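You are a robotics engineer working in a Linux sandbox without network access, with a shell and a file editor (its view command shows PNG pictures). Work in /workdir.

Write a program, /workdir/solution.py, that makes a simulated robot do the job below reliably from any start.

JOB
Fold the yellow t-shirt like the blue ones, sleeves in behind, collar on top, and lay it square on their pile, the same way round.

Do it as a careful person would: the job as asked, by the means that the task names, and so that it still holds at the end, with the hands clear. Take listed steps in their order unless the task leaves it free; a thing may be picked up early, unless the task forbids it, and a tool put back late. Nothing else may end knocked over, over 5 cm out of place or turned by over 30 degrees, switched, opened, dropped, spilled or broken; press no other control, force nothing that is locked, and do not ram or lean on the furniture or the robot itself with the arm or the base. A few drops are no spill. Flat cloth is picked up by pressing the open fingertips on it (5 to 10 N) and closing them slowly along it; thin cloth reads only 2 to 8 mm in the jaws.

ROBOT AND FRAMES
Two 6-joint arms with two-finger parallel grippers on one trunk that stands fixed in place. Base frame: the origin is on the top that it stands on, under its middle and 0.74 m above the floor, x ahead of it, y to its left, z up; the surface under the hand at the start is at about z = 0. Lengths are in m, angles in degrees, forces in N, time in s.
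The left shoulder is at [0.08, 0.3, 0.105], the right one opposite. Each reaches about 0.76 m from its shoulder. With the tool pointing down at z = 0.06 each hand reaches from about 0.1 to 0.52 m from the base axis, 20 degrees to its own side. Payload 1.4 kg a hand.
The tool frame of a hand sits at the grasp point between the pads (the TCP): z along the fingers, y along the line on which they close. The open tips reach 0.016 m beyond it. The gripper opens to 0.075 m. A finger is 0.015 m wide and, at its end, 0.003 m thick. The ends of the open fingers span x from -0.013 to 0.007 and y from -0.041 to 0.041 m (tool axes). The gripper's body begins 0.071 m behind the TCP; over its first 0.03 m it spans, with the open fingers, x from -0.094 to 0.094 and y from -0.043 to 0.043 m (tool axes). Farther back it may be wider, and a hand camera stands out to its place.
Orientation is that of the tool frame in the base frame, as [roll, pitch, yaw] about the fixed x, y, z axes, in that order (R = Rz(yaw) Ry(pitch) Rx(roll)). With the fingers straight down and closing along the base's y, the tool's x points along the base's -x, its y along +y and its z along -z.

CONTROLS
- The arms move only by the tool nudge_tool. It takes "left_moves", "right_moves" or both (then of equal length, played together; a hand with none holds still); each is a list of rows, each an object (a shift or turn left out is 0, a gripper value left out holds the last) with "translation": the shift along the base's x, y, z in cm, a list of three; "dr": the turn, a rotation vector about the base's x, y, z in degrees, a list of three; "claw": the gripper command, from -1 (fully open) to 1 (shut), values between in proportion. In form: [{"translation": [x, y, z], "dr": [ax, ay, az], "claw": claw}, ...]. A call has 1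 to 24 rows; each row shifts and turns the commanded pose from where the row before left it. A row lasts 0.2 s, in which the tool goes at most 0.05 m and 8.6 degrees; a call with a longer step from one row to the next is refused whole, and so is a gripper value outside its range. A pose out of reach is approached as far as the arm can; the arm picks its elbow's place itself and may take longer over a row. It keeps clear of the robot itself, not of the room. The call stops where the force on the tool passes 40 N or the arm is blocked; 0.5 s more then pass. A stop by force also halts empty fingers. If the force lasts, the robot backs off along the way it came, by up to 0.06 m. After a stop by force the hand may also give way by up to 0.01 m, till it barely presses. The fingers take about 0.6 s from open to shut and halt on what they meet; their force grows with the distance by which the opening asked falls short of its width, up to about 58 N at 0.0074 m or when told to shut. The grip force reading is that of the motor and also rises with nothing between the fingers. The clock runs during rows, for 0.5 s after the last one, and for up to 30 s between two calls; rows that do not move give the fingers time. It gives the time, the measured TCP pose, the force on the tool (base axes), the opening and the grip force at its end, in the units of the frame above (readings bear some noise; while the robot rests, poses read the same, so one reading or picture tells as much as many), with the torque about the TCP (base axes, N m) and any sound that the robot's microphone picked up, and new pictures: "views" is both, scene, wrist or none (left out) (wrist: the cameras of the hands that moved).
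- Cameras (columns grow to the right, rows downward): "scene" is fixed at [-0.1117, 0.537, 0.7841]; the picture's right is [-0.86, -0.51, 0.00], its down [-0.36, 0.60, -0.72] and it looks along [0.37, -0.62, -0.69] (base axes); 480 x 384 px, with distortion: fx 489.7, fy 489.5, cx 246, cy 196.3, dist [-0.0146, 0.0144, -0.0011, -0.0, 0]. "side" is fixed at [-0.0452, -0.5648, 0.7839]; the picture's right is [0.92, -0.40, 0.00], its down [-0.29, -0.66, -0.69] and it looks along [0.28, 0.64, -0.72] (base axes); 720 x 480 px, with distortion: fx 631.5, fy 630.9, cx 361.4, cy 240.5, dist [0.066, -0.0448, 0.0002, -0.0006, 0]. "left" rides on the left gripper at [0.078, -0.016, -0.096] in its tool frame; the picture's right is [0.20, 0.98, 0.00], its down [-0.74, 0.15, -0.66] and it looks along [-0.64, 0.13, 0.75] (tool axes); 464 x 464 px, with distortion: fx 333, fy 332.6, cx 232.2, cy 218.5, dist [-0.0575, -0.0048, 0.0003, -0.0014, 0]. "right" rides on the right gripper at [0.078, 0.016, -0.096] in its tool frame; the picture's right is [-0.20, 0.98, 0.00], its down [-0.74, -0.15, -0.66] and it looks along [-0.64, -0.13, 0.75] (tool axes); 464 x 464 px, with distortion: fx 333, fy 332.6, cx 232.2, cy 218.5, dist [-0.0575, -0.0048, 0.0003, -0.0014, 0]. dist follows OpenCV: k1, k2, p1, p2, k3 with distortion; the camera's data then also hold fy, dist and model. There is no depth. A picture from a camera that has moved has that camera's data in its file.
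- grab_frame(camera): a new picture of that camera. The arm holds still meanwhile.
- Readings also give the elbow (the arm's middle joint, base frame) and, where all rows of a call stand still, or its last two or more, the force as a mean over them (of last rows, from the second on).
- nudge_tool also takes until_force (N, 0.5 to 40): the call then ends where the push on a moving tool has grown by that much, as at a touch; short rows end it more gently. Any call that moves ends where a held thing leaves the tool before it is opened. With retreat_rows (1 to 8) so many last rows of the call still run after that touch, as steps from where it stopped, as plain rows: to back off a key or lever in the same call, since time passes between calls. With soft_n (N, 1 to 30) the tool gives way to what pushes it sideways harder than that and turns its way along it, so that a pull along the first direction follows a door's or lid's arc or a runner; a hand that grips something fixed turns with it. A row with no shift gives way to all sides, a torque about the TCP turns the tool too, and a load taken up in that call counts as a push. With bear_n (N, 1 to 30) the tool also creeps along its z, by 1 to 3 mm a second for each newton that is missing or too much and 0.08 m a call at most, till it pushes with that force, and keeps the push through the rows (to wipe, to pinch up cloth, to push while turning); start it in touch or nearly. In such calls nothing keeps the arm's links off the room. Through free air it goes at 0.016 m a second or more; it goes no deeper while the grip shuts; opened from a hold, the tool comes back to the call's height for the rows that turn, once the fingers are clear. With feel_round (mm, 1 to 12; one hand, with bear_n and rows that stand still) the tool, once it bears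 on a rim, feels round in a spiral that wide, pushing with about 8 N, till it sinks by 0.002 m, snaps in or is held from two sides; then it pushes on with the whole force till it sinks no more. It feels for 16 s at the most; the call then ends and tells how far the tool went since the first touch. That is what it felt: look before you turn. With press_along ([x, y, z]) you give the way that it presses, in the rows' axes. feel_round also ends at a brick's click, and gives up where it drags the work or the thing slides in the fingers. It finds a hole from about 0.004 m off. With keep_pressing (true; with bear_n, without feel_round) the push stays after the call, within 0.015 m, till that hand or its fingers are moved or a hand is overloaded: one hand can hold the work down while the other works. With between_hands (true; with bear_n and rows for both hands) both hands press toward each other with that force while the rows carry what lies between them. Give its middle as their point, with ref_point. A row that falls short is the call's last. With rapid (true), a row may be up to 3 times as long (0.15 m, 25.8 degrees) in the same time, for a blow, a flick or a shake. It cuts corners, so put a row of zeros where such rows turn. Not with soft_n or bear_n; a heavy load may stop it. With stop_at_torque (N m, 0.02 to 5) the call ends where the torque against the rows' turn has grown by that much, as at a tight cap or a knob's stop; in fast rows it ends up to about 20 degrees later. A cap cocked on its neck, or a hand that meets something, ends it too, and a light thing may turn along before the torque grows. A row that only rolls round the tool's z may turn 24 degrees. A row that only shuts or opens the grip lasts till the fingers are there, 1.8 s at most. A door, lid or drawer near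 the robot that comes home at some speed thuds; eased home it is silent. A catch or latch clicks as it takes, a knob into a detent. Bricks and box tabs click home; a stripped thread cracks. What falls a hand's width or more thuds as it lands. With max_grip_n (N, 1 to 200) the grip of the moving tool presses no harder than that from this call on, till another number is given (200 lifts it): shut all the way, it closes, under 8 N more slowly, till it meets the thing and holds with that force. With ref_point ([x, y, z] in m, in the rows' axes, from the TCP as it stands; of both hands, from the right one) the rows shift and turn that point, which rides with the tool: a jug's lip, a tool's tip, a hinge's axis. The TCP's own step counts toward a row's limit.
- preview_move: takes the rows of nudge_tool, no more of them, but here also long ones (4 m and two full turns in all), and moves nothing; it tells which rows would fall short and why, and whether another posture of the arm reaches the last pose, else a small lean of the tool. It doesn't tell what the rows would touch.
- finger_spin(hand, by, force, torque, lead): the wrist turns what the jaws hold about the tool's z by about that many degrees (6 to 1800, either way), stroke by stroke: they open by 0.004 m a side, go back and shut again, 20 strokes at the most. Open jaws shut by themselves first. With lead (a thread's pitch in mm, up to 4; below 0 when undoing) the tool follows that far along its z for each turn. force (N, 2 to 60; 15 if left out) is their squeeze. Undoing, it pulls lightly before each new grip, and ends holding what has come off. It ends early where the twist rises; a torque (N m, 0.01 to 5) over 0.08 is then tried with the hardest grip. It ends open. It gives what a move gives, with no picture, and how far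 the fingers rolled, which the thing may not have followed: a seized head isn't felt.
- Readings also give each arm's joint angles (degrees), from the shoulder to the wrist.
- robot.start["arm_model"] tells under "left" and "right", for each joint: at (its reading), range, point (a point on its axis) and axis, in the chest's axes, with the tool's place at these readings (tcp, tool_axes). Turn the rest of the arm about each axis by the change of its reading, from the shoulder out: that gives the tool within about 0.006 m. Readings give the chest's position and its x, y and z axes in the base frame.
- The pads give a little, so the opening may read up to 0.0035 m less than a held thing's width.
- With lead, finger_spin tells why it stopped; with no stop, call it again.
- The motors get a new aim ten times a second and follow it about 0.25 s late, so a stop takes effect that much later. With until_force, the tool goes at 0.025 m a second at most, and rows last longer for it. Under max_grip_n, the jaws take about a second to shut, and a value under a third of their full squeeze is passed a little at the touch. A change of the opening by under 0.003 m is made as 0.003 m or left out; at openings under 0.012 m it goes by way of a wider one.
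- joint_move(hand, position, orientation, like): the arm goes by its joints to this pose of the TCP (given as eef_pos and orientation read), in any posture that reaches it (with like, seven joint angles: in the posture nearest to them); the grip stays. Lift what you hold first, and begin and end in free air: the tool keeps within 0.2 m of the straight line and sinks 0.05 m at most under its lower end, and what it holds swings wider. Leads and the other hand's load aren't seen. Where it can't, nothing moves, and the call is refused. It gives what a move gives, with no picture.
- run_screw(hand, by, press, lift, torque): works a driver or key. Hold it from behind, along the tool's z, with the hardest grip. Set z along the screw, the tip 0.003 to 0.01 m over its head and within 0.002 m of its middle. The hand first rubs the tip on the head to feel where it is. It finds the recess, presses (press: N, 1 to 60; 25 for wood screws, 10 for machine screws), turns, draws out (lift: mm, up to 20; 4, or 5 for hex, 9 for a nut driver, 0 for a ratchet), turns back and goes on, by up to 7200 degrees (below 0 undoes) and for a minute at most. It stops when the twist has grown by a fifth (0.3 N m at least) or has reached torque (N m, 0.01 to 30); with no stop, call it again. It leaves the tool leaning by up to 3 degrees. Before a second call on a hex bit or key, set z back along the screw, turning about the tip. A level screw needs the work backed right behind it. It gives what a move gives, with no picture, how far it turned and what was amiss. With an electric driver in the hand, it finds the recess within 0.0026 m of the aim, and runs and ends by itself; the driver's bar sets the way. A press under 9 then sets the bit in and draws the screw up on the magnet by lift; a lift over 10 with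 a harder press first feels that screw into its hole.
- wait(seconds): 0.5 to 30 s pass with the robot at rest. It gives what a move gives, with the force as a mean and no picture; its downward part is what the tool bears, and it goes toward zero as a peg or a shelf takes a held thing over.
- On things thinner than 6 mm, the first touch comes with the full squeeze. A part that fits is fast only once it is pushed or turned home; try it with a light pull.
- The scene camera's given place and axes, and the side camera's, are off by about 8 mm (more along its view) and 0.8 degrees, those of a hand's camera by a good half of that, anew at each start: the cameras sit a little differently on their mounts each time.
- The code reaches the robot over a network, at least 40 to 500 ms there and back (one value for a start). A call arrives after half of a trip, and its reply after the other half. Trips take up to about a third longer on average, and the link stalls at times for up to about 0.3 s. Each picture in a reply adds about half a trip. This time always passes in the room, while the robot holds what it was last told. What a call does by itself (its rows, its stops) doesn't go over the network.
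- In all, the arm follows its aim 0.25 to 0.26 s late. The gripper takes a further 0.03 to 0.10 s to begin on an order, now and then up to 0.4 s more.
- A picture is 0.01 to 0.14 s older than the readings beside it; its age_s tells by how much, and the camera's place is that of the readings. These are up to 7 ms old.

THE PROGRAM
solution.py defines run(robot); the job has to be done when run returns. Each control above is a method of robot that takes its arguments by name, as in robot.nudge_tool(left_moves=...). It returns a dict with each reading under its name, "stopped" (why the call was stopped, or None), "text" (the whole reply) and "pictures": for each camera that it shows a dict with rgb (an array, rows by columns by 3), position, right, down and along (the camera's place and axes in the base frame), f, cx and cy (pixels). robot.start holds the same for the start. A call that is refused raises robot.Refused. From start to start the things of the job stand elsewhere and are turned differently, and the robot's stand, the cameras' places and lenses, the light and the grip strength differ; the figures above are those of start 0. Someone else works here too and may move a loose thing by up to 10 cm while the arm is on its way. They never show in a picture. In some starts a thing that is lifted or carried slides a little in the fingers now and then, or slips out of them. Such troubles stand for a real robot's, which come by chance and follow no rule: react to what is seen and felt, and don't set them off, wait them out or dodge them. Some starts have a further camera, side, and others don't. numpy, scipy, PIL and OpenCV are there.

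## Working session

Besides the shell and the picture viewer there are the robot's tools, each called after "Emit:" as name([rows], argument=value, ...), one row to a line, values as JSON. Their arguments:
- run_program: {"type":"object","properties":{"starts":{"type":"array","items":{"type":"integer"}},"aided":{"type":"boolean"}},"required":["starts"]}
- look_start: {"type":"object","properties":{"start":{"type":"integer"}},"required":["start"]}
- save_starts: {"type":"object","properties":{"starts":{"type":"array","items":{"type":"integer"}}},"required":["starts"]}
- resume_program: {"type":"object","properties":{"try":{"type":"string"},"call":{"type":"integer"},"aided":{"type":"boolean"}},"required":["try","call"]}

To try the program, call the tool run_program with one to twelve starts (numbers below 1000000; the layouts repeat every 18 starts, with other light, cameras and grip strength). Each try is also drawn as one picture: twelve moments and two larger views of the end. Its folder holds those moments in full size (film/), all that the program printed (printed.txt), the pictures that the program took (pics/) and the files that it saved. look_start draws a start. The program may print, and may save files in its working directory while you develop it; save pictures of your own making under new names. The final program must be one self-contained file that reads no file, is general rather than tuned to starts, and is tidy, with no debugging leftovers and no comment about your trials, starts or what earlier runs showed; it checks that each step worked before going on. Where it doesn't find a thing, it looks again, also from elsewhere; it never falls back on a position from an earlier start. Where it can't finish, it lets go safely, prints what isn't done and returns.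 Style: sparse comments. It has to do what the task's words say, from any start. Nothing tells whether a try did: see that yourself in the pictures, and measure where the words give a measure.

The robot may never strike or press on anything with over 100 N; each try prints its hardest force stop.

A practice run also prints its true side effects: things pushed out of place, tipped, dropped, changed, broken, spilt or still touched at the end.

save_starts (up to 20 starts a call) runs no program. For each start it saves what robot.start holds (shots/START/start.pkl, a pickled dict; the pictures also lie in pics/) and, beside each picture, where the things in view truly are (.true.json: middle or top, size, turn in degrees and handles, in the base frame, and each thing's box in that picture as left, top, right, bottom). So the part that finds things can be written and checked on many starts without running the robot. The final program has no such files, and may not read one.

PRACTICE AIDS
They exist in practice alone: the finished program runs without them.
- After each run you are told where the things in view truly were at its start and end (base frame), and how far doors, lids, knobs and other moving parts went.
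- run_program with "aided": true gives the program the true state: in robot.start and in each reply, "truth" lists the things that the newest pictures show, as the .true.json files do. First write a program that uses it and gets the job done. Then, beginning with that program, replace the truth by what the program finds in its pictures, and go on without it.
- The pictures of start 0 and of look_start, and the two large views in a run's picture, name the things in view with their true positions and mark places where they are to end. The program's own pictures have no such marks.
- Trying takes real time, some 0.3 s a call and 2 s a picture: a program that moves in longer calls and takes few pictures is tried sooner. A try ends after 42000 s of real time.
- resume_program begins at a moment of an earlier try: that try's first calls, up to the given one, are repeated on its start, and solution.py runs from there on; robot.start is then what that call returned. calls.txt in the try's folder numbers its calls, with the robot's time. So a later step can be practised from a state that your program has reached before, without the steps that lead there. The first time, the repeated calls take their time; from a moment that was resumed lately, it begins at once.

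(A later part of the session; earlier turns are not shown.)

```bash
cd /workdir; cat src/d_rig.py src/e_shirt.py
```

```text
# The robot. Postures are kept as true joint angles; the calibrated errors are taken off when commanding.

OPEN, SHUT = -1., 1.
BITE = .025


class Grasp:
    """A pinch at the cloth's edge, with one finger outside it and one on it."""

    def __init__(self, edge, inward):
        self.edge, self.inward, self.held = edge, inward, edge + BITE * inward


def rows_between(Q):
    """Shifts and turns of both hands from each posture to the next."""
    poses = [forward(h, Q[:, 6 * i:6 * i + 6]) for i, h in enumerate(HANDS)]
    return (np.array([np.diff(p, axis=0) for p, _, _ in poses]),
            np.array([Rot.from_matrix(R[1:] @ R[:-1].transpose(0, 2, 1)).as_rotvec(degrees=True) for _, R, _ in poses]))


def moves(Q, claws):
    return {h + '_moves': [dict(translation=(100 * d).tolist(), dr=w.tolist(), claw=float(np.clip(c, -1, 1)))
                           for d, w, c in zip(*rows)] for h, *rows in zip(HANDS, *rows_between(Q), np.transpose(claws))}


class Rig:
    def __init__(self, robot):
        self.robot, self.reply = robot, robot.start
        self.errors = {h: np.zeros(15) for h in HANDS}
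        self.claws = np.full(2, OPEN)
        self.pile, self.marks, self.adrift = None, None, False
        self.sync()
        self.lookouts = [self.overhead_postures(h) for h in HANDS]

    def offsets(self):
        return np.concatenate([JOINT_DOUBT * self.errors[h][:6] for h in HANDS])

    def readings(self):
        return np.concatenate([np.delete(self.reply[h + '_joint angles'], 2) for h in HANDS])

    def sync(self):
        self.commanded = self.readings()

    def posture(self):
        return self.commanded + self.offsets()

    def shift(self, h):
        return .004 * self.errors[h][6:9]

    def ground(self, p, spread=0.):
        """Height of what lies within `spread` of the places p, with a soft edge."""
        if self.pile is None:
            return 0 * p[..., 0]
        return Pile.HEIGHT * np.clip((spread + .008 - self.pile.outside(p)) / (.003 + .7 * spread), 0, 1)

    def hazard(self, edge, inward):
        """From 0 to 1 as the fingers of a pinch come near the pile's side or near other things."""
        gaps = np.array([self.pile.outside(edge + t * inward) for t in (-.014, .01, .031)])
        astride = np.minimum(hinge(.036 - gaps.min(0)), hinge(gaps[2] + .018)) / .012
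        return np.maximum(astride.clip(0, 1), lookup(self.clutter, edge))

    def reachable(self, Q):
        Q = np.vstack([self.commanded, Q - self.offsets()])
        Q = Q[np.unique(np.linspace(0, len(Q) - 1, 25).round().astype(int))]
        try:
            return 'short' not in self.robot.preview_move(**moves(Q, [self.claws] * 24))['text']
        except self.robot.Refused:
            return True

    def play(self, steps, views='none'):
        """Runs steps of (posture, claws, metres a row, least rows). False if the robot stopped on the way."""
        Q, claws = [self.commanded], [self.claws]
        for goal, grip, pace, count in steps:
            while True:
                part = np.linspace(Q[-1], goal - self.offsets(), count + 1)
                shifts, turns = rows_between(part)
                if dist(shifts, 0).max() <= pace and dist(turns, 0).max() <= 8.5:
                    break
                count += 1
            Q += list(part[1:])
            claws += list(np.linspace(claws[-1], claws[-1] if grip is None else grip, count + 1)[1:])
        for first in range(0, len(Q) - 1, 24):
            last = min(first + 24, len(Q) - 1)
            self.reply = self.robot.nudge_tool(views=views if last == len(Q) - 1 else 'none',
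                                               **moves(np.array(Q[first:last + 1]), claws[first + 1:last + 1]))
            self.commanded, self.claws = Q[last], claws[last]
            if self.reply['stopped'] or 'out of reach' in self.reply['text']:
                self.sync()
                self.adrift = True
                return False
        return True

    def route(self, goal, claws=None, margin=MARGIN):
        return [(q, claws, .049, 1) for q in transit(self.posture(), goal, self.ground, margin)]

    def pose_for_pictures(self, goal):
        return self.play(self.route(goal, [OPEN, OPEN]) + [(goal, None, .01, 2)], views='wrist')

    def let_go(self):
        """Opens both hands and lifts them clear."""
        self.play([(self.posture(), [OPEN, OPEN], .02, 1)])
        for _ in range(2):
            q = self.posture()
            keys = {h: np.array([key(at(p, max(p[2], .12)))]) for h, p in zip(HANDS, tips(q))}
            if self.play([(refine(q[None], keys, self.ground, .02, (q, None))[0][0], None, .025, 1)]):
                break

    def reset(self):
        """After a stop the commanded pose is in doubt, so it is set anew."""
        for i, h in enumerate(HANDS):
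            q = self.commanded[6 * i:6 * i + 6]
            p, R, _ = forward(h, q)
            try:
                self.reply = self.robot.joint_move(hand=h, position=p.tolist(), like=np.insert(q, 2, 0).tolist(),
                                                   orientation=Rot.from_matrix(R).as_euler('xyz', True).tolist())
            except self.robot.Refused:
                continue
        self.adrift = False

    def stops(self, h, grasp, path, sweep):
        """Places and jaw directions of one hand from above its pinch to above its release, and how firm each is."""
        z, (last, inward) = self.ground(grasp.held), path[-1]
        press = z - np.clip(.05 * dist(grasp.edge, foot(h)[:2]), .01, .02)
        a, b = (grasp.edge + t * grasp.inward for t in (.009, .021 if z else .014))
        out = at(-inward)
        last = at(last, max(last[2], *(self.ground(last + t * out, .02) + .008 for t in (-.02, .02, .06))))
        away = last + .04 * out + .002 * UP if sweep else last + .005 * out + .025 * UP
        pinch = [(at(a, z + .09), 0), (at(a, z + .028), 2), (at(a, press + .004), 2), (at(b, press), 2),
                 (at(b, z + .022), 0)]
        return ([(p, grasp.inward, firm) for p, firm in pinch] + [(*stop, 0) for stop in path[:-1]]
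                + [(last, inward, 1), (last + .004 * out, inward, 1), (away, inward, 0), (away + .09 * UP, inward, 0)])

    def postures(self, grasps, path, sweep=True, margin=MARGIN):
        """Postures for pinching the cloth, taking it along the path and letting go. None if the arms can't."""
        stops = {h: self.stops(h, g, [stop[h] for stop in path], sweep) for h, g in grasps.items()}
        places = np.array([[stop[0] - self.shift(h) for stop in stops[h]] for h in stops])
        towards = places[::-1] - places
        close = len(grasps) == 2 and dist(towards[0, 3], 0) < .18
        keys = {h: [key(p, *stop[1:], lean=.3 * unit(d) - UP if close else None)
                    for stop, p, d in zip(stops[h], places[i], towards[i])] for i, h in enumerate(stops)}
        fine = np.arange(5, 4 + len(path))
        Q, cost = solve(keys, self.ground, margin, fine, close)
        wanted, got = halved(places.transpose(1, 0, 2), fine), tips(Q)[:, [HANDS.index(h) for h in stops]]
        miss = dist(got, wanted).max(1)
        strain = abs(dist(got[:, 0], got[:, -1]) - dist(wanted[:, 0], wanted[:, -1]))[:-2].max()
        tilt = max(abs(forward(h, Q[3].reshape(2, 6)[HANDS.index(h)])[1][2, 1]) for h in grasps)
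        log('plan', {h: (g.edge, np.degrees(angle(g.inward)).round().item()) for h, g in grasps.items()}, 'margin', margin, 'cost %.0f clear %.3f 1 tilt %.2f jump %.0f' % (cost, clearance(between(Q)), tilt, abs(np.diff(Q, axis=0)).max()), 'miss %.3f at %d strain %.3f' % (miss.max(), miss.argmax(), strain))
        if (miss[[2, 3, -4]].max() < .007 and miss.max() < .04 and strain < (.012 if close else .025) and tilt < .13
                and clearance(between(Q)) > 0):
            return Q
        return None

    def plan(self, grasps, path, sweep):
        """Postures that the robot agrees to, and the margin that it takes for that."""
        for margin in (MARGIN, .018, .026):
            Q = self.postures(grasps, path, sweep, margin)
            if Q is None:
                break
            if self.reachable(np.vstack([transit(self.posture(), Q[0], self.ground, margin), Q[1:]])):
                return Q, margin
        return None

    def handle(self, hands, Q, margin, pace=.04, turn_back=False):
        """Carries out a plan. Gives the hands that kept their hold to the end, or None if a pinch caught nothing."""
        ready, shut = ([c if h in hands else OPEN for h in HANDS] for c in (-.2, SHUT))
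        pinched = (self.play(self.route(Q[0], ready, margin) + [(Q[1], None, .04, 1)], views='wrist')
                   and self.play([(Q[2], None, .015, 1), (Q[3], shut, .01, 5), (Q[3] + .05 * (Q[4] - Q[3]), None, .01, 2),
                                  (Q[4], None, .02, 1)], views='wrist'))
        if not pinched or self.holding(hands) != hands:
            log('MISSED')
            self.let_go()
            return None
        steps = [(q, None, pace, 1) for q in Q[5:-4]]
        steps += [(Q[-4], None, .02, 2), (Q[-3], ready, .01, 3), (Q[-2], None, .014, 1), (Q[-1], None, .04, 1)]
        if self.play(steps):
            return hands
        log('LOST')
        kept = self.holding(hands)
        done = dist(tips(Q[5:-3]), tips(self.posture())).sum(-1).argmin()
        self.claws = np.where([h in kept for h in HANDS], SHUT, OPEN)
        back = [(q, None, pace, 1) for q in Q[done + 4:3:-1]]
        if not self.play(back if turn_back else steps[done + 1:]) or turn_back:
            self.let_go()
        return kept if kept != hands else ()

    def holding(self, hands):
        return tuple(h for h in hands if .0008 < self.reply[h + '_opening'] < .02)

    def view(self, name):
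        if name not in self.reply['pictures']:
            self.reply = self.robot.grab_frame(camera=name)
        view = View(name, self.reply)
        view.eye, view.axes = view.corrected(np.zeros(6), self.errors[name])
        if self.marks:
            register(view, self.marks, self.errors[name])
        return view

    def overhead_postures(self, h):
        """Postures in which the hand's camera looks down from high up, with that camera's place and axes."""
        Q = np.array([(a, b, c, 80, d, e) for a, (b, c), d, e in product(
            range(-50, 61, 10), ((-38, 86), (-26, 82), (-12, 76), (3, 66), (17, 50)), range(42, 139, 8),
            (-108, -75, 75, 108))])
        view = View(h, self.robot.start)
        p0, R0, _ = forward(h, view.joints)
        p, R, joints = forward(h, Q)
        eyes, axes = p + R @ ((view.eye - p0) @ R0), view.axes @ R0 @ R.transpose(0, 2, 1)
        body = balls(h, p, R, joints)
        good = (eyes[:, 2] > .42) & (axes[:, 2, 2] < -.8) & (gaps_to_body(body).min(-1) > .03)
        return Q[good], eyes[good], axes[good], body[good], view

    def best_lookout(self, points, earlier):
        """The pair of overhead postures that adds most to what has been seen of the points."""
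        ranked, now = [], self.posture().reshape(2, 6)
        counts = sum(lookup(v.overhead()[1], points) for v in earlier) + np.zeros(len(points))
        for (Q, eyes, axes, body, view), q in zip(self.lookouts, now):
            d = at(points) - eyes[:, None]
            X = d @ axes.transpose(0, 2, 1)
            uv = (X[..., :2] / X[..., 2:].clip(.05) * view.lens[0] + view.lens[2:]).astype(int).clip(0, 463)
            free = np.pad(cv2.erode(view.open, np.ones((21, 21), np.uint8))[10:-10, 10:-10], 10)
            shown = free[uv[..., 1], uv[..., 0]] * (-unit(d)[..., 2])
            effort = abs(Q - q).max(-1) / 5000 + sum(hinge(.1 - dist(eyes, v.eye)) for v in earlier)
            top = np.argsort(effort - (shown / (1 + counts)).mean(-1))[:90]
            ranked.append((Q[top], shown[top], body[top], effort[top]))
        (Qa, a, body_a, effort_a), (Qb, b, body_b, effort_b) = ranked
        worth = (1 - np.exp(-1.5 * (counts + a[:, None] + b))).mean(-1) - effort_a[:, None] - effort_b
        worth -= gaps_between(body_a[:, None], body_b).min(-1) < .05
        i, j = np.unravel_index(worth.argmax(), worth.shape)
        return np.r_[Qa[i], Qb[j]]

    def look(self, region, earlier=()):
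        """Two pictures from above that show as much as they can of the region."""
        stride = max(1, int(np.sqrt(region.sum() / 500)))
        points = GRID[::stride, ::stride][region[::stride, ::stride]]
        for _ in range(3):
            if self.pose_for_pictures(self.best_lookout(points, earlier)):
                break
        views = [self.view(h) for h in HANDS]
        if self.adrift:
            self.reset()
        return views

    def survey(self):
        """Calibrates the arms and cameras, and finds the table and the pile."""
        views = [View(name, self.robot.start) for name in self.robot.start['pictures']]
        region = (dist(GRID, (.25, 0)) < .45) & (GRID[..., 0] > .06) & (GRID[..., 0] < .62)
        above = self.look(region)
        above += self.look(region, above)
        for y, jaws in ((.17, (1, .3)), (.2, (-.7, 1))):
            Q, _ = solve({h: [key((.27, y * s, .2), (jaws[0], jaws[1] * s), lean=(0, .35 * s, -1))]
                          for h, s in SIDE.items()}, self.ground, MARGIN)
            self.pose_for_pictures(Q[0])
            views += [self.view(h) for h in HANDS]
        self.errors = calibrate(views + above)
        self.marks = [np.concatenate(part) for part in zip(*map(landmarks, above))]
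        self.table = table_top(views + above)
        self.clutter = morph(clutter(views + above), cv2.MORPH_DILATE, .03)
        for _ in range(4):
            pile = Pile(above, self.table)
            if pile.whole:
                self.pile = pile
                return above
            above += self.look(morph(pile.mask, cv2.MORPH_DILATE, .12) if pile.mask.any() else self.table, above)
        raise Unfinished('the pile of blue t-shirts was not found')


# The t-shirt. Its own coordinates run across from the middle and up from the hem.

HALF = np.array([(.143, 0), (.143, .215), (.185, .205), (.228, .285), (.125, .348), (.048, .383), (0, .372)])
OUTLINE = symmetric(HALF)
BODY = np.delete(OUTLINE, [2, 3, 9, 10], 0)
CENTRE = np.array([0, .19])
HEM_CORNER, CUFF, PRINT = HALF[0], HALF[3], np.array([0, .232])
POINTS = {(name, s): (HALF[i] * (s, 1), unit(inward) * (s, 1)) for s in (1, -1) for name, i, inward in (
    ('hem', 0, (-1, 1)), ('cuff', 3, (-7, -2)), ('shoulder', 4, (-1, -2)), ('neck', 5, (0, -1)))}
SHEET = np.array([.33, 0])


def rim(mask):
    contours = cv2.findContours(mask.astype(np.uint8), cv2.RETR_EXTERNAL, cv2.CHAIN_APPROX_NONE)[0]
    return ORIGIN + CELL * max(contours, key=len)[:, 0, ::-1]


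def mirrored(p, on, normal):
    return p - 2 * ((p - on) @ normal) * normal


IN_SHIRT, IN_BODY = (depth_in(fill(polygon - CENTRE + SHEET)) for polygon in (OUTLINE, BODY))
STITCHES = np.vstack([along(OUTLINE, .03), OUTLINE]) - CENTRE
BULKS = GRID[::20, ::20][IN_SHIRT[::20, ::20] > 0] - SHEET
SURE = np.where(lookup(IN_BODY, STITCHES + SHEET) > -.015, 1, .5)


def cover(p, normal, offset):
    """How far inside the cloth from the other side of a fold a point of the t-shirt lies."""
    p = p - CENTRE
    return lookup(IN_SHIRT, p - 2 * (p @ normal - offset) * normal + SHEET)


def exposure(p, normal, offset):
    return .02 if abs((p - CENTRE) @ normal - offset) < .03 else -cover(p, normal, offset)


class Shape:
    """What the cameras show of the t-shirt from above, and how each point of its rim could be pinched."""

    def __init__(self, rig, views, height=None):
        maps = [Colours(v, height or rig.ground(GRID) + .005) for v in views]
        self.seen = sum(m.seen for m in maps)
        votes = sum((m.yellow > .22) & m.seen for m in maps)
        against = sum((m.yellow <= .22) & (m.light > 3.1) & m.seen for m in maps)
        mask = (votes > 0) & (against <= self.seen // 4) & morph(rig.table, cv2.MORPH_DILATE, .1)
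        mask = largest(morph(morph(mask, cv2.MORPH_OPEN, .002), cv2.MORPH_CLOSE, .004))
        self.mask = ndimage.binary_fill_holes(mask)
        self.points, self.depth = GRID[self.mask], depth_in(self.mask)
        self.area = len(self.points) * CELL ** 2
        self.hidden = (self.seen == 0) & (self.depth > -.01)
        red = sum((m.red > .5) & (m.light > 2.8) & m.seen for m in maps) > .3 * self.seen
        self.print = GRID[morph(red & (self.depth > .002), cv2.MORPH_OPEN, .002)]
        blue = (sum((m.blue > 0) & m.seen for m in maps) > .3 * self.seen) & (rig.pile.outside(GRID) > .02)
        self.printed = len(self.print) > 25 or morph(blue & (self.depth > .01), cv2.MORPH_OPEN, .002).sum() > 15
        plain = [m.seen & (self.depth > .012) & (m.yellow > .22) for m in maps]
        shading = sum(abs(blur(m.light, 1.5, k) - blur(m.light, 6, k)) * k for m, k in zip(maps, plain))
        self.wrinkles = shading.sum() / (np.sum(plain) + 1)
        if self.area:
            self.rim, self.middle = rim(self.mask), self.points.mean(0)
            soft = blur(self.mask, 10)
            self.bluntness = lookup(soft, self.rim)
            self.inward = unit(lookup(np.stack(np.gradient(soft), -1), self.rim))
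            self.risk, self.deeper = .1 * rig.hazard(self.rim, self.inward), 0.

    def shun(self, places):
        for p in places:
            self.risk += .03 * (dist(self.rim, p) < .025)

    def grasp(self, cost, bias=0.):
        """The pinch at the point of the rim that costs least."""
        i = (cost + self.risk).argmin()
        inward = unit(self.inward[i] + bias)
        return Grasp(self.rim[i] + self.deeper * inward, inward)

    def grasp_tip(self, near, out, within=.04, bias=0.):
        """The pinch near a place at the point that stands out farthest in a direction."""
        return self.grasp(2 * hinge(dist(self.rim, near) - within) - (self.rim - near) @ out, bias)


class Lie:
    """The t-shirt's outline, shrunk by wrinkles and with at most one fold, fitted to a shape."""

    def __init__(self, shape, anchors=()):
        self.shape, rng = shape, np.random.default_rng(0)
        self.edge = shape.rim[np.linspace(0, len(shape.rim) - 1, 56).astype(int)]
        self.anchors = list(anchors) + ([(PRINT, shape.print.mean(0))] if len(shape.print) > 25 else [])
        turns = np.radians(range(0, 360, 12))
        X = np.array([(0, 0, a, b, d, .97, .97) for a, b, d in product(turns, turns, (0, .03, .06, .09, .12, .16))]
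                     + [(0, 0, a, 0, .3, s, s) for a in turns for s in (.88, .97)])
        seeds = []
        for x in X[np.argsort(self.misfit(X, .03))[:600]]:
            if all(abs(wrap(x[2] - x[3] - s[2] + s[3])) > .4 or abs(x[4] - s[4]) > .05 for s in seeds):
                seeds.append(x)
        X = np.array(seeds[:24])
        for spread in .88 ** np.arange(28):
            trials = X[:, None] + spread * rng.normal(size=(len(X), 60, 7)) * (.012, .012, .12, .15, .018, .025, .025)
            trials[:, 0] = X
            cost = self.misfit(trials, .015 + .015 * spread)
            X = trials[np.arange(len(X)), cost.argmin(1)][np.argsort(cost.min(1))[:max(4, int(34 * spread))]]
        self.error = self.misfit(X[0], .015)
        self.origin, self.turn, self.normal, self.offset, self.size = (a[0] for a in self.unpack(X[0]))
        self.flap = ((BULKS * self.size) @ self.normal > self.offset).mean()
        self.unfolded = self.flap < .12
        self.offset = .3 if self.unfolded else self.offset
        self.known = self.error < .012 + .1 * hinge(shape.area - .07) and shape.area > .056
        v = heading(self.turn + np.pi / 2)
        self.frame = upright(self.origin - v * CENTRE[1] * self.size[1], v)

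    def unpack(self, X):
        X = X[..., None, :]
        normal, offset, turn, size = heading(X[..., 3]), X[..., 4], X[..., 2] - X[..., 3], X[..., 5:]
        beyond = dot(BULKS, normal) - offset
        alone = 1 - .5 * (lookup(IN_SHIRT, BULKS - 2 * beyond[..., None] * normal + SHEET) > 0)
        middle = ((BULKS - 2 * hinge(beyond)[..., None] * normal) * alone[..., None]).sum(-2) / alone.sum(-1)[..., None]
        return self.shape.middle + X[..., :2] - rotated(middle[..., None, :], turn), turn, normal, offset, size

    def misfit(self, X, scale):
        origin, turn, normal, offset, size = self.unpack(X)

        def laid(p):
            p = p * size
            return origin + rotated(p - 2 * hinge(dot(p, normal) - offset)[..., None] * normal, turn)

        def loss(e):
            return np.log1p((e / scale) ** 2).mean(-1)

        p = rotated(self.edge - origin, -turn)
        room = offset - dot(p, normal)
        both = p / size + SHEET, (p + 2 * room[..., None] * normal) / size + SHEET
        shirt, body = (np.minimum(room, np.maximum(*(lookup(f, q) for q in both))) for f in (IN_SHIRT, IN_BODY))
        total = loss(np.maximum(hinge(-shirt) + .5 * hinge(shirt), body)) + loss(.11 * (size[..., 0, :] - 1))
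        total += loss(hinge(-lookup(self.shape.depth, laid(STITCHES))) * SURE)
        if self.anchors:
            own, places = np.moveaxis(self.anchors, 1, 0)
            total += .15 * np.minimum(*(loss(hinge(dist(laid(own * (s, 1) - CENTRE), places) - .03)) for s in (1, -1)))
        return scale * np.sqrt(total)

    def place(self, p):
        p = (p - CENTRE) * self.size
        return self.origin + rotated(p - 2 * hinge(p @ self.normal - self.offset)[..., None] * self.normal, self.turn)

    def roughness(self):
        """Under 1 if the t-shirt lies flat enough to be folded."""
        return max(self.error / .0085, self.flap / .07, self.shape.wrinkles / .038, (.118 - self.shape.area) / .012,
                   (1 - self.size.min()) / .06)

    def face(self):
        """1 if the main part lies front up, -1 if front down, 0 if that can't be told."""
        beyond = (PRINT - CENTRE) @ self.normal - self.offset
        if abs(beyond) < .03 or not self.shape.printed and cover(PRINT, self.normal, self.offset) > -.015:
            return 0
        return (1 if self.shape.printed else -1) * (1 if beyond < 0 else -1)

    def grasp(self, name):
        """A grasp at a named point, the point of the t-shirt that it holds and the doubt of that; None if not free."""
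        own, inward = POINTS[name]
        place = self.place(own)
        grasp = self.shape.grasp_tip(place, unit(place - self.place(own + .01 * inward)))
        off, held = dist(grasp.edge, place), own + BITE * inward
        if off > .06 or exposure(own + .015 * inward, self.normal, self.offset) < .01:
            return None
        slip = rotated(grasp.held - self.place(held), -self.turn)
        if (held - CENTRE) @ self.normal > self.offset:
            slip = mirrored(slip, 0, self.normal)
        slip = slip - inward * min(slip @ inward, 0)
        return grasp, held + (.9 if self.unfolded else .5) * slip, (300 if self.unfolded else 100) * hinge(off - .015)


class Box:
    """The rectangle that folded cloth fills, with a frame on the middle of the edge opposite the collar."""

    def __init__(self, shape, way):
        self.shape = shape
        self.middle, self.way, self.size = fit_box(shape.points, way)
        self.frame = upright(self.middle - self.way * self.size[1] / 2, self.way)
        self.filled = shape.area / self.size.prod()
        self.jut = (abs(upright(self.middle, self.way).own(shape.rim)) - self.size / 2).max()

    def roughness(self, size):
        """Under 1 if the cloth fills a rectangle of about this size with nothing sticking out."""
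        return max(*abs(self.size - size) / .024, (1 - self.filled) / .11, self.jut / .015)

    def grasps(self, apart):
        """Two pinches side by side on the lower edge."""
        u, v = self.frame.own(self.shape.points).T
        return [Grasp(self.frame((x, v[abs(u - x) < .008].min(initial=.03) + self.shape.deeper)), self.way)
                for x in (apart / 2, -apart / 2)]
```

```bash
cd /workdir; cat src/f_job.py
```

```text
# The job: spread the t-shirt face down, fold in both sides, fold the hem up, turn it over onto the pile.

FOLDS = .08, .089
PACKET = np.array([.178, .196])
PAIR = .132


class Untidy(Exception):
    """The cloth doesn't lie as the next step needs it, so it has to be spread anew."""


def lay_frames():
    """Every way to lay a held edge down: its middle, its direction from right to left, and the way the cloth trails."""
    x, y, a, s = (g.ravel() for g in np.meshgrid(np.arange(.06, .6, .02), np.arange(-.44, .45, .02),
                                                 np.radians(np.arange(-30, 211, 10)), (1, -1)))
    return Frame(np.c_[x, y], heading(a), s[:, None] * across(heading(a)))


def best_frames(frames, cost, within):
    """The cheapest frames, each clearly apart from those before it."""
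    limit, cost = cost.min() + within, cost.copy()
    for _ in range(5):
        i = cost.argmin()
        if cost[i] < limit:
            yield i
        cost[dist(frames.origin, frames.origin[i]) + .25 * dist(frames.v, frames.v[i]) < .08] = np.inf


def lattice(width, first, last):
    return list(product(np.linspace(-.5, .5, 5) * width, np.linspace(first, last, 7)))


def side_fold(s):
    """A point of the line on which one side is folded in, and that line's outward normal."""
    return np.array([s * FOLDS[0], 0]), unit((s * .365, FOLDS[0] - FOLDS[1]))


def swing(start, end):
    """How far the line from the right hand to the left one turns without the arms crossing."""
    return wrap(angle(end) - np.pi / 2) - wrap(angle(start) - np.pi / 2)


def assignments(grasps, *later):
    """The ways to share the grasps among the hands, the easiest first."""
    stations = [([g.held for g in grasps], [g.inward for g in grasps]), *later]
    costs = {hands: sum(holding_cost(hands, *s) for s in stations)
             + sum(dist(g.held, foot(h)[:2]) for h, g in zip(hands, grasps)) for hands in choices(len(grasps))}
    return [{h: grasps[hands.index(h)] for h in HANDS if h in hands}
            for hands in sorted(costs, key=costs.get) if costs[hands] < min(costs.values()) + 20]


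class Job:
    def __init__(self, robot):
        self.rig = Rig(robot)
        self.shape, self.kept, self.place = None, None, np.array([.3, 0])
        self.anchors, self.released, self.shunned = [], [], []
        self.moves = self.misses = self.drapes = 0

    def observe(self, radius=.28, height=None):
        rig = self.rig
        views = rig.look(dist(GRID, self.place) < radius)
        for _ in range(6):
            shape = Shape(rig, views, height)
            if shape.area < .01:
                region = rig.table
            elif len(views) == 2:
                region = shape.depth > -.04
            elif shape.hidden.sum() > 25 and len(views) < 8:
                region = morph(shape.hidden, cv2.MORPH_DILATE, .025)
            else:
                break
            views += rig.look(region, views)
        else:
            raise Unfinished('the yellow t-shirt was not found')
        self.shape, self.place = shape, shape.middle
        shape.deeper = .008 * min(self.misses, 2)
        shape.shun(self.shunned)
        self.follow_pile(views)
        note(self, views, shape)

    def follow_pile(self, views):
        """Measures the pile anew; if it is partly hidden, only where it shows to have been moved."""
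        pile, seen = self.rig.pile, Pile(views, self.rig.table, self.rig.pile.way)
        if seen.whole and abs(seen.size - pile.size).max() < .02 and seen.outside(self.shape.rim).min() > .004:
            pile.middle, pile.way = seen.middle, seen.way
            log('PILE', seen.middle, seen.way, seen.size)
        elif (seen.mask & (abs(pile.outside(GRID) - .07) < .05)).sum() * CELL ** 2 > .001:
            bare = (self.shape.seen > 0) & ~morph(seen.mask | self.shape.mask, cv2.MORPH_DILATE, .006)
            field, (frames, moved) = blur(1. * seen.mask - bare, 3), nearby(pile.middle, pile.way, .12, .5)
            points = pile.size * list(product(np.linspace(-.47, .47, 12), repeat=2))
            best = (np.mean([lookup(field, frames(p)) for p in points], 0) - .3 * moved).argmax()
            log('PILE MOVED', pile.middle, frames.origin[best], pile.way, frames.v[best])
            pile.middle, pile.way = frames.origin[best], frames.v[best]

    def act(self, options, sweep=True, **style):
        """Carries out the first option of (grasps, path) that the arms can reach, if there is one."""
        for grasps, path in options:
            plan = self.rig.plan(grasps, path, sweep)
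            if plan:
                break
        else:
            return False
        if self.moves >= MOST_MOVES:
            raise Unfinished('the t-shirt could not be folded neatly and stacked')
        self.moves += 1
        self.kept = self.rig.handle(tuple(grasps), *plan, **style)
        if self.kept is None:
            self.misses += 1
            self.shunned += [g.edge for g in grasps.values()] * (self.misses > 2)
        else:
            self.misses, self.shunned = 0, []
            self.released = [path[-1][h][0][:2] for h in self.kept]
        return True

    # Choosing the place on the table.

    def floor(self, frame, points):
        """How unfit the table is under these points."""
        rig = self.rig
        field = blur(600 * hinge(.01 - depth_in(rig.table)) + 25 * rig.ground(GRID, .015) / Pile.HEIGHT
                     + 40 * (TO_STAND < 0) + 150 * rig.clutter, 4)
        return np.mean([lookup(field, frame(p)) for p in points], 0)

    def folding_cost(self, shirt):
        """How hard it is to fold a t-shirt that lies in this frame and to bring it to the pile."""
        cost = 3 * self.floor(shirt, lattice(.2, -.03, .4)) + self.floor(
            shirt, [p * (s, 1) for s in (1, -1) for p in (*HALF[:5], np.array([.143, .1]), np.array([.17, .28]))])
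        for s in (1, -1):
            ends = [POINTS[name, s][0] - (s * BITE, 0) for name in ('hem', 'cuff')]
            cost = cost + easiest(([shirt(p) for p in ends], [shirt.u] * 2),
                                  ([shirt(mirrored(p, *side_fold(s))) for p in ends], [shirt.u] * 2))
            cost = cost + sum(np.clip((.08 - self.rig.pile.outside(shirt(p))) / .01, 0, 5) for p in ends)
        pairs = [[shirt((s * PAIR / 2, v)) for s in (1, -1)] for v in (.01, .34, .19)]
        cost = cost + easiest(*((pair, [shirt.v] * 2) for pair in pairs[:2]))
        return cost + np.min([self.carrying_cost(hands, pairs[2], shirt.v, True) for hands in choices(2)], 0).clip(0, 60)

    def carrying_cost(self, hands, places, way, flip):
        pile = self.rig.pile
        ends, above = ([upright(pile.middle, pile.way)((s * PAIR / 2 * (-1 if flip else 1), v)) for s in (1, -1)]
                       for v in (-.085, .14))
        landing = {c: sum(holding_cost(c, p, [pile.way] * 2) for p in (ends, above)) / 3 for c in choices(2)}
        cost = holding_cost(hands, places, [way] * 2) + landing[hands] - min(landing.values())
        turn = swing(*((a - b) * SIDE[hands[0]] for a, b in (places, ends)))
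        cost = cost + turn ** 2 + (hinge(abs(turn) - 2.4) / .13) ** 2
        return cost + sum(wrist_turn(h, a, way, b, turn) for h, a, b in zip(hands, places, ends))

    def laying_cost(self, frames, grasps, span, length):
        jaws = [frames.direction((-SIDE[h] * span, .4)) for h in grasps]
        ends = [frames((SIDE[h] * span / 2, 0)) for h in grasps]
        cost = sum(holding_cost(tuple(grasps), [p - t * unit(d) for p, d in zip(ends, jaws)], jaws) for t in (0, .04)) / 2
        starts = [p + (length + .05) * frames.v for p in ends]
        for h, p in zip(grasps, starts):
            r = dist(p, foot(h)[:2])
            cost += (hinge(r - .58) / .03) ** 2 + (hinge(.24 - r) / .03) ** 2 + (hinge(.07 - p[:, 0]) / .03) ** 2
        if len(grasps) == 2:
            cost += crossing_cost(*starts) + .3 * swing(grasps['left'].held - grasps['right'].held, frames.u) ** 2
        return cost

    # Spreading.

    def laying_path(self, grasps, span, length, frame):
        """Lifts the cloth till it hangs free, then draws it down onto the table."""
        two = len(grasps) == 2
        middle = np.mean([g.held for g in grasps.values()], 0)
        half = (grasps['left'].held - grasps['right'].held) / 2 if two else 0 * frame.u
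        turn = swing(half, frame.u) * two
        start, top, path = frame((0, length + .05)), length + .03, []

        def add(m, z, t):
            arm = heading(angle(half) + turn * t) * (dist(half, 0) * (1 - t) + span / 2 * t)
            path.append({})
            for h, g in grasps.items():
                goal = frame.direction((-.7 * SIDE[h] * two, 1))
                twist = turn + wrap(angle(goal) - angle(g.inward) - turn, np.pi)
                jaws, p = rotated(g.inward, twist * t), m + SIDE[h] * arm
                path[-1][h] = at(p, max(z, self.rig.ground(p, .03) + .01)), jaws * np.sign(jaws @ goal if z < .02 else 1)

        for t in np.linspace(0, 1, 6)[1:]:
            add(middle + (start - middle) * t ** 1.5, .05 + (top - .05) * min(1, 1.25 * t), t)
        for t in np.linspace(0, 1, 6)[1:]:
            add(start + (frame((0, .045)) - start) * t, top + (.035 - top) * t, 1)
        add(frame.origin, .01, 1)
        return path

    def lay(self, grasps, span, length, frame):
        """Lays the cloth down in this frame, if the arms can reach."""
        if not self.act([(grasps, self.laying_path(grasps, span, length, frame))]):
            return False
        if self.kept:
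            self.place = frame((0, length / 2))
        if self.kept is not None:
            self.drapes = self.drapes + 1 if len(grasps) == len(self.kept) == 1 else 0
        return True

    def lay_out(self, grasps, span, length):
        """Lays the cloth where both hands can get at its corners."""
        frames = lay_frames()
        cost = self.floor(frames, lattice(max(.17, .85 * span), .01, length))
        cost += 1.5 * dist(frames((0, length / 2)), (.27, 0))
        pairs = [[(s * (span / 2 + .02), 0), (s * .115, .275)] for s in (1, -1)] if span else [[(0, 0), (0, length)]]
        for pair in pairs:
            cost += easiest(([frames(p) for p in pair], [None] * 2))
            cost += sum(np.clip((.07 - self.rig.pile.outside(frames(p))) / .01, 0, 4) for p in pair) / len(pairs)
        log('LAY', 'span %.3f cost %.1f' % (span, cost.min()))
        return any(self.lay(hands, span, length, frames[i]) for hands in assignments(grasps)
                   for i in best_frames(frames, cost + self.laying_cost(frames, hands, span, length), 25))

    def pinching_cost(self, found):
        grasps = [g for g, _, _ in found]
        return easiest(([g.held for g in grasps], [g.inward for g in grasps])) + sum(
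            doubt + 15 * self.rig.hazard(g.edge, g.inward) + 3 * any(dist(g.edge, p) < .06 for p in self.released)
            + 10 * any(dist(g.edge, p) < .03 for p in self.shunned) for g, _, doubt in found)

    def hang_by_side(self, lie, insistence):
        """Hangs the t-shirt from one side's hem corner and cuff, and lays it down, face down if it can."""
        frames, plans = lay_frames(), []
        for s in (1, -1):
            found = [lie.grasp((name, s)) for name in ('hem', 'cuff')]
            if not all(found):
                continue
            (first, hem, _), (second, cuff, _) = found
            for awkward, grasps in zip((0, 12), assignments([first, second])):
                line = unit(cuff - hem) * (1 if grasps['left'] is second else -1)
                own = Frame((hem + cuff) / 2, line, across(line) * np.sign(across(line) @ (CENTRE - hem)))
                shirts = Frame(frames(own.own(np.zeros(2))), *(frames.direction(d) for d in np.c_[own.u, own.v]))
                cost = self.laying_cost(frames, grasps, dist(hem, cuff), .41) + self.folding_cost(shirts) + awkward
                cost += self.pinching_cost(found) + insistence * (dot(across(shirts.u), shirts.v) * lie.face() > 0)
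                plans += [(cost[i], grasps, hem, cuff, frames[i], shirts[i]) for i in best_frames(frames, cost, 60)]
        for cost, grasps, hem, cuff, frame, shirt in sorted(plans, key=lambda plan: plan[0])[:8]:
            log('SIDE LAY cost %.1f span %.3f face' % (cost, dist(hem, cuff)), lie.face(), hem, cuff, 'then', -np.sign(across(shirt.u) @ shirt.v) * lie.face() * -1)
            if cost < 160 and self.can_stack(shirt) and self.lay(grasps, dist(hem, cuff), .41, frame):
                if self.kept == HANDS:
                    self.anchors = [(p, shirt(p)) for p in (hem, cuff)]
                return True
        return False

    def hang_by_pair(self, lie):
        """Hangs the t-shirt from two known points, such that one side's hem corner and cuff come to lie free."""
        options = []
        for found in combinations([g for g in map(lie.grasp, POINTS) if g], 2):
            (first, a, _), (second, b, _) = found
            normal = across(unit(b - a))
            free = max(min(exposure(POINTS[name, s][0], normal, (a - CENTRE) @ normal) for name in ('hem', 'cuff'))
                       for s in (1, -1))
            cost = self.pinching_cost(found) + 12 * all(
                any(dist(g.edge, p) < .05 for p in self.released) for g in (first, second))
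            if dist(a, b) > .22 and free > .012 and cost < 25:
                length = abs((OUTLINE - a) @ normal).max()
                options.append((cost - 100 * min(free, .05), [first, second], min(dist(a, b), .425), length))
        log('PAIR', len(options))
        return any(self.lay_out(*option[1:]) for option in sorted(options, key=lambda o: o[0])[:2])

    def hang_by_tips(self):
        """The end that hangs lowest is a corner, and what hangs lowest from a corner is the one opposite."""
        shape, released = self.shape, self.released
        cost = .3 * shape.bluntness + .004 * np.minimum(*(reach_cost(h, shape.rim) for h in HANDS))
        if len(released) == 1:
            ends = [shape.grasp(cost + s * dist(shape.rim, released[0])) for s in (1, -1)]
            length = dist(ends[0].edge, ends[1].edge)
            log('TIPS', 'length %.3f' % length)
            if length > (.35 if self.drapes > 1 else .395) and self.pinching_cost([(g, 0, 0) for g in ends]) < 30:
                if self.lay_out(ends, min(length - .008, .425), .27):
                    return
            if self.drapes < 3:
                cost = cost - dist(shape.rim, released[0])
            else:
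                released, self.drapes = [g.edge for g in ends], 0
        if len(released) == 2:
            aside = abs((shape.rim - released[0]) @ across(unit(released[1] - released[0])))
            cost = cost - aside + sum(hinge(.12 - dist(shape.rim, p)) for p in released)
        for _ in range(6):
            grasp = shape.grasp(cost)
            if self.lay_out([grasp], 0, .44):
                return
            cost = cost + (dist(shape.rim, grasp.edge) < .05)
        raise Unfinished('the yellow t-shirt is out of reach')

    def spread(self):
        """Works on till the t-shirt lies flat and face down, and gives its frame."""
        lays, smooth = 0, False
        while True:
            lie, self.anchors = Lie(self.shape, self.anchors), []
            log('LIE area %.3f error %.1f flap %.2f wrinkles %.0f rough %.2f size' % (self.shape.area, 1000 * lie.error, lie.flap, 1000 * self.shape.wrinkles, lie.roughness()), lie.size, 'print', len(self.shape.print), 'face', lie.face())
            if lie.face() < 0 and lie.unfolded and lie.roughness() < 1 + .15 * hinge(lays - 1):
                log('FOLDING COST', self.folding_cost(lie.frame))
                if self.folding_cost(lie.frame) < 110 + 20 * lays and self.can_stack(lie.frame):
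                    return lie
            if lie.known and lays < 5 and self.hang_by_side(lie, 80 if lie.roughness() < 1.3 else 20 + 15 * lays):
                lays += self.kept is not None
            elif not (lie.known and lays < 5 and self.hang_by_pair(lie)):
                self.hang_by_tips()
                lays = min(lays, 2)
            self.observe()

    # Folding.

    def folding_path(self, grasps, on, normal, height):
        """Takes the grasped points over a line, to their mirror images."""
        path = []
        for t in np.linspace(0, 1, 7)[1:]:
            path.append({})
            for h, g in grasps.items():
                d, goal = (g.held - on) @ normal, mirrored(g.inward, 0, normal)
                p, jaws = g.held - 2 * t * d * normal, rotated(g.inward, t * wrap(angle(goal) - angle(g.inward), np.pi))
                z = max(self.rig.ground(g.held) * (1 - t), self.rig.ground(p, .02)) + height + .9 * d * np.sin(np.pi * t)
                path[-1][h] = at(p, z), jaws * np.sign(jaws @ goal if t == 1 else 1)
        return path

    def fold_over(self, grasps, on, normal, height):
        ends = [mirrored(g.held, on, normal) for g in grasps], [mirrored(g.inward, 0, normal) for g in grasps]
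        options = ((hands, self.folding_path(hands, on, normal, height)) for hands in assignments(grasps, ends))
        if not self.act(options, pace=.025):
            raise Untidy('a fold is out of reach')

    def follow(self, shirt, kept):
        """The t-shirt's frame, shifted so that a part of its rim that wasn't handled lies on the rim again."""
        frames, moved = nearby(shirt(CENTRE), shirt.v, .04, .15)
        misfit = np.mean([np.log1p((lookup(self.shape.depth, frames(p - CENTRE)) / .006) ** 2) for p in kept], 0)
        best = (misfit + 4 * moved).argmin()
        log('FOLLOW', shirt.own(frames.origin[best]) - CENTRE, 'turn %.2f misfit %.2f' % (frames.v[best] @ shirt.u, misfit[best]))
        if misfit[best] > 1.2:
            raise Untidy('the t-shirt has shifted')
        return upright(frames[best](-CENTRE), frames.v[best])

    def fold_side(self, shirt, size, s, height):
        for tries in range(4):
            on, normal = side_fold(s)
            on, normal = shirt(on), shirt.direction(normal)
            tips = [self.shape.grasp_tip(shirt(POINTS[name, s][0] * size), shirt.direction(out), .055, -.6 * normal)
                    for name, out in (('hem', (s * .75, -.66)), ('cuff', (s * .96, .27)))]
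            tips = [g for g in tips if (g.edge - on) @ normal > (.035 if tries else .02)]
            if not tips:
                return shirt
            if tries == 3:
                raise Untidy('a side does not stay folded')
            rim = shirt.own(self.shape.rim[::5])
            log('FOLD SIDE', s, [shirt.own(g.edge) for g in tips])
            self.fold_over(tips, on, normal, height)
            self.observe(.26, .008)
            shirt = self.follow(shirt, rim[s * rim[:, 0] < .05])

    def fold_in_half(self, way):
        for _ in range(4):
            box = Box(self.shape, way)
            log('BOX', box.size, 'filled %.2f jut %.3f wrinkles %.0f' % (box.filled, box.jut, 1000 * self.shape.wrinkles))
            if box.size[1] < .3:
                return box
            if box.roughness((.17, box.size[1].clip(.36, .38))) > 1.6:
                break
            log('HALF')
            self.fold_over(box.grasps(PAIR - .004), box.frame((0, box.size[1] - .21)), -box.way, .02)
            self.place = box.frame((0, .26))
            self.observe(.22, .014)
        raise Untidy('the sides are not folded straight')

    def fold(self, lie):
        shirt = lie.frame
        first = min((1, -1), key=lambda s: min((dist(shirt((s * .15, .15)), p) for p in self.released), default=0))
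        shirt = self.fold_side(shirt, lie.size, first, .011)
        shirt = self.fold_side(shirt, lie.size, -first, .018)
        return self.fold_in_half(shirt.v)

    # Stacking.

    def carrying_path(self, grasps, packet, length, flip):
        """Peels the folded edge up till the cloth hangs free, then draws it down onto the pile, collar last to land."""
        way, top, hang = self.rig.pile.way, Pile.HEIGHT, length - BITE
        target = upright(self.rig.pile.middle - way * (length / 2 + BITE - .014), way)
        held = np.array([g.held for g in grasps.values()])
        ends = np.array([target(packet.own(p) * (-1 if flip else 1, 1)) for p in held])
        turn, middle, end = swing(held[0] - held[1], ends[0] - ends[1]), held.mean(0), ends.mean(0)
        lifted, start, z = middle + .8 * hang * packet.v, end + (hang + .06) * way, self.rig.ground(middle) + .02
        high = top + hang + .035
        stops = [(middle + (lifted - middle) * t ** 1.3, z + (high - z) * t, 0) for t in (.25, .5, .75, 1)]
        stops += [(lifted + (start - lifted) * t, high, t) for t in np.linspace(0, 1, 6)[1:]]
        stops += [(start + (end + .05 * way - start) * t, high + (top + .045 - high) * t, 1) for t in (.33, .67, 1)]
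        path = [{h: (at(m + rotated(p - middle, turn * t), z), rotated(packet.v, turn * t)) for h, p in zip(grasps, held)}
                for m, z, t in stops]
        return path + [{h: (at(p, top + .016), way) for h, p in zip(grasps, ends)}]

    def carrying_options(self, grasps, packet, length, flip):
        for hands in sorted(choices(2), key=lambda c: self.carrying_cost(c, [g.held for g in grasps], packet.v, flip)):
            shared = {h: grasps[hands.index(h)] for h in HANDS}
            yield shared, self.carrying_path(shared, packet, length, flip)

    def can_stack(self, shirt):
        """Whether the t-shirt could be brought to the pile after being folded where it lies in this frame."""
        packet = upright(shirt((0, .175)), shirt.v)
        grasps = [Grasp(packet((s * .07, 0)), shirt.v) for s in (1, -1)]
        return any(self.rig.postures(*option) is not None
                   for option in self.carrying_options(grasps, packet, PACKET[1], True))

    def carry(self, box):
        grasps = box.grasps(np.clip(box.size[0] - .036, PAIR, .15))
        log('CARRY', not self.shape.printed)
        if not self.act(self.carrying_options(grasps, box.frame, box.size[1], not self.shape.printed), VARIANT['sweep'],
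                        pace=.025, turn_back=True):
            raise Untidy('the pile is out of reach from here')
        return self.kept == HANDS

    def misplacement(self, box):
        """Under 1 if the folded cloth lies square on the pile."""
        pile = self.rig.pile
        offset = abs(upright(pile.middle, pile.way).own(box.middle)) + abs(box.size - PACKET) / 2
        return max(offset.max() / .021, abs(wrap(angle(box.way) - angle(pile.way))) / .15)

    def stack(self, box):
        rig = self.rig
        for _ in range(4):
            if box.roughness(PACKET) > 1.5:
                break
            on_pile = rig.pile.outside(box.middle) < 0
            if not on_pile:
                region = rig.pile.outside(GRID) < .05
                views = rig.look(region)
                self.follow_pile(views + rig.look(region, views))
            carried = self.carry(box)
            self.place = rig.pile.middle if carried else box.middle
            self.observe(.2, .014 + Pile.HEIGHT * (carried or on_pile))
            box = Box(self.shape, rig.pile.way if carried else box.way)
            log('ON PILE', upright(rig.pile.middle, rig.pile.way).own(box.middle), box.size, 'turn %.0f filled %.2f jut %.3f wrinkles %.0f' % (np.degrees(wrap(angle(box.way) - angle(rig.pile.way))), box.filled, box.jut, 1000 * self.shape.wrinkles), 'rough %.2f mis %.2f' % (box.roughness(PACKET), self.misplacement(box)), 'print', len(self.shape.print) and box.frame.own(self.shape.print.mean(0)))
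            if self.shape.printed and max(box.roughness(PACKET), self.misplacement(box)) < 1 and good_enough(self):
                return
        raise Untidy('the folded t-shirt is not neat')

    def work(self):
        shape = Shape(self.rig, self.rig.survey())
        self.place = shape.middle if shape.area else self.place
        self.observe(.2)
        while True:
            try:
                return self.stack(self.fold(self.spread()))
            except Untidy as why:
                log('UNTIDY', why)
                if self.moves > MOST_MOVES - 8:
                    raise Unfinished(why)
                self.released, self.drapes = [], 0
                self.observe(.22)
```

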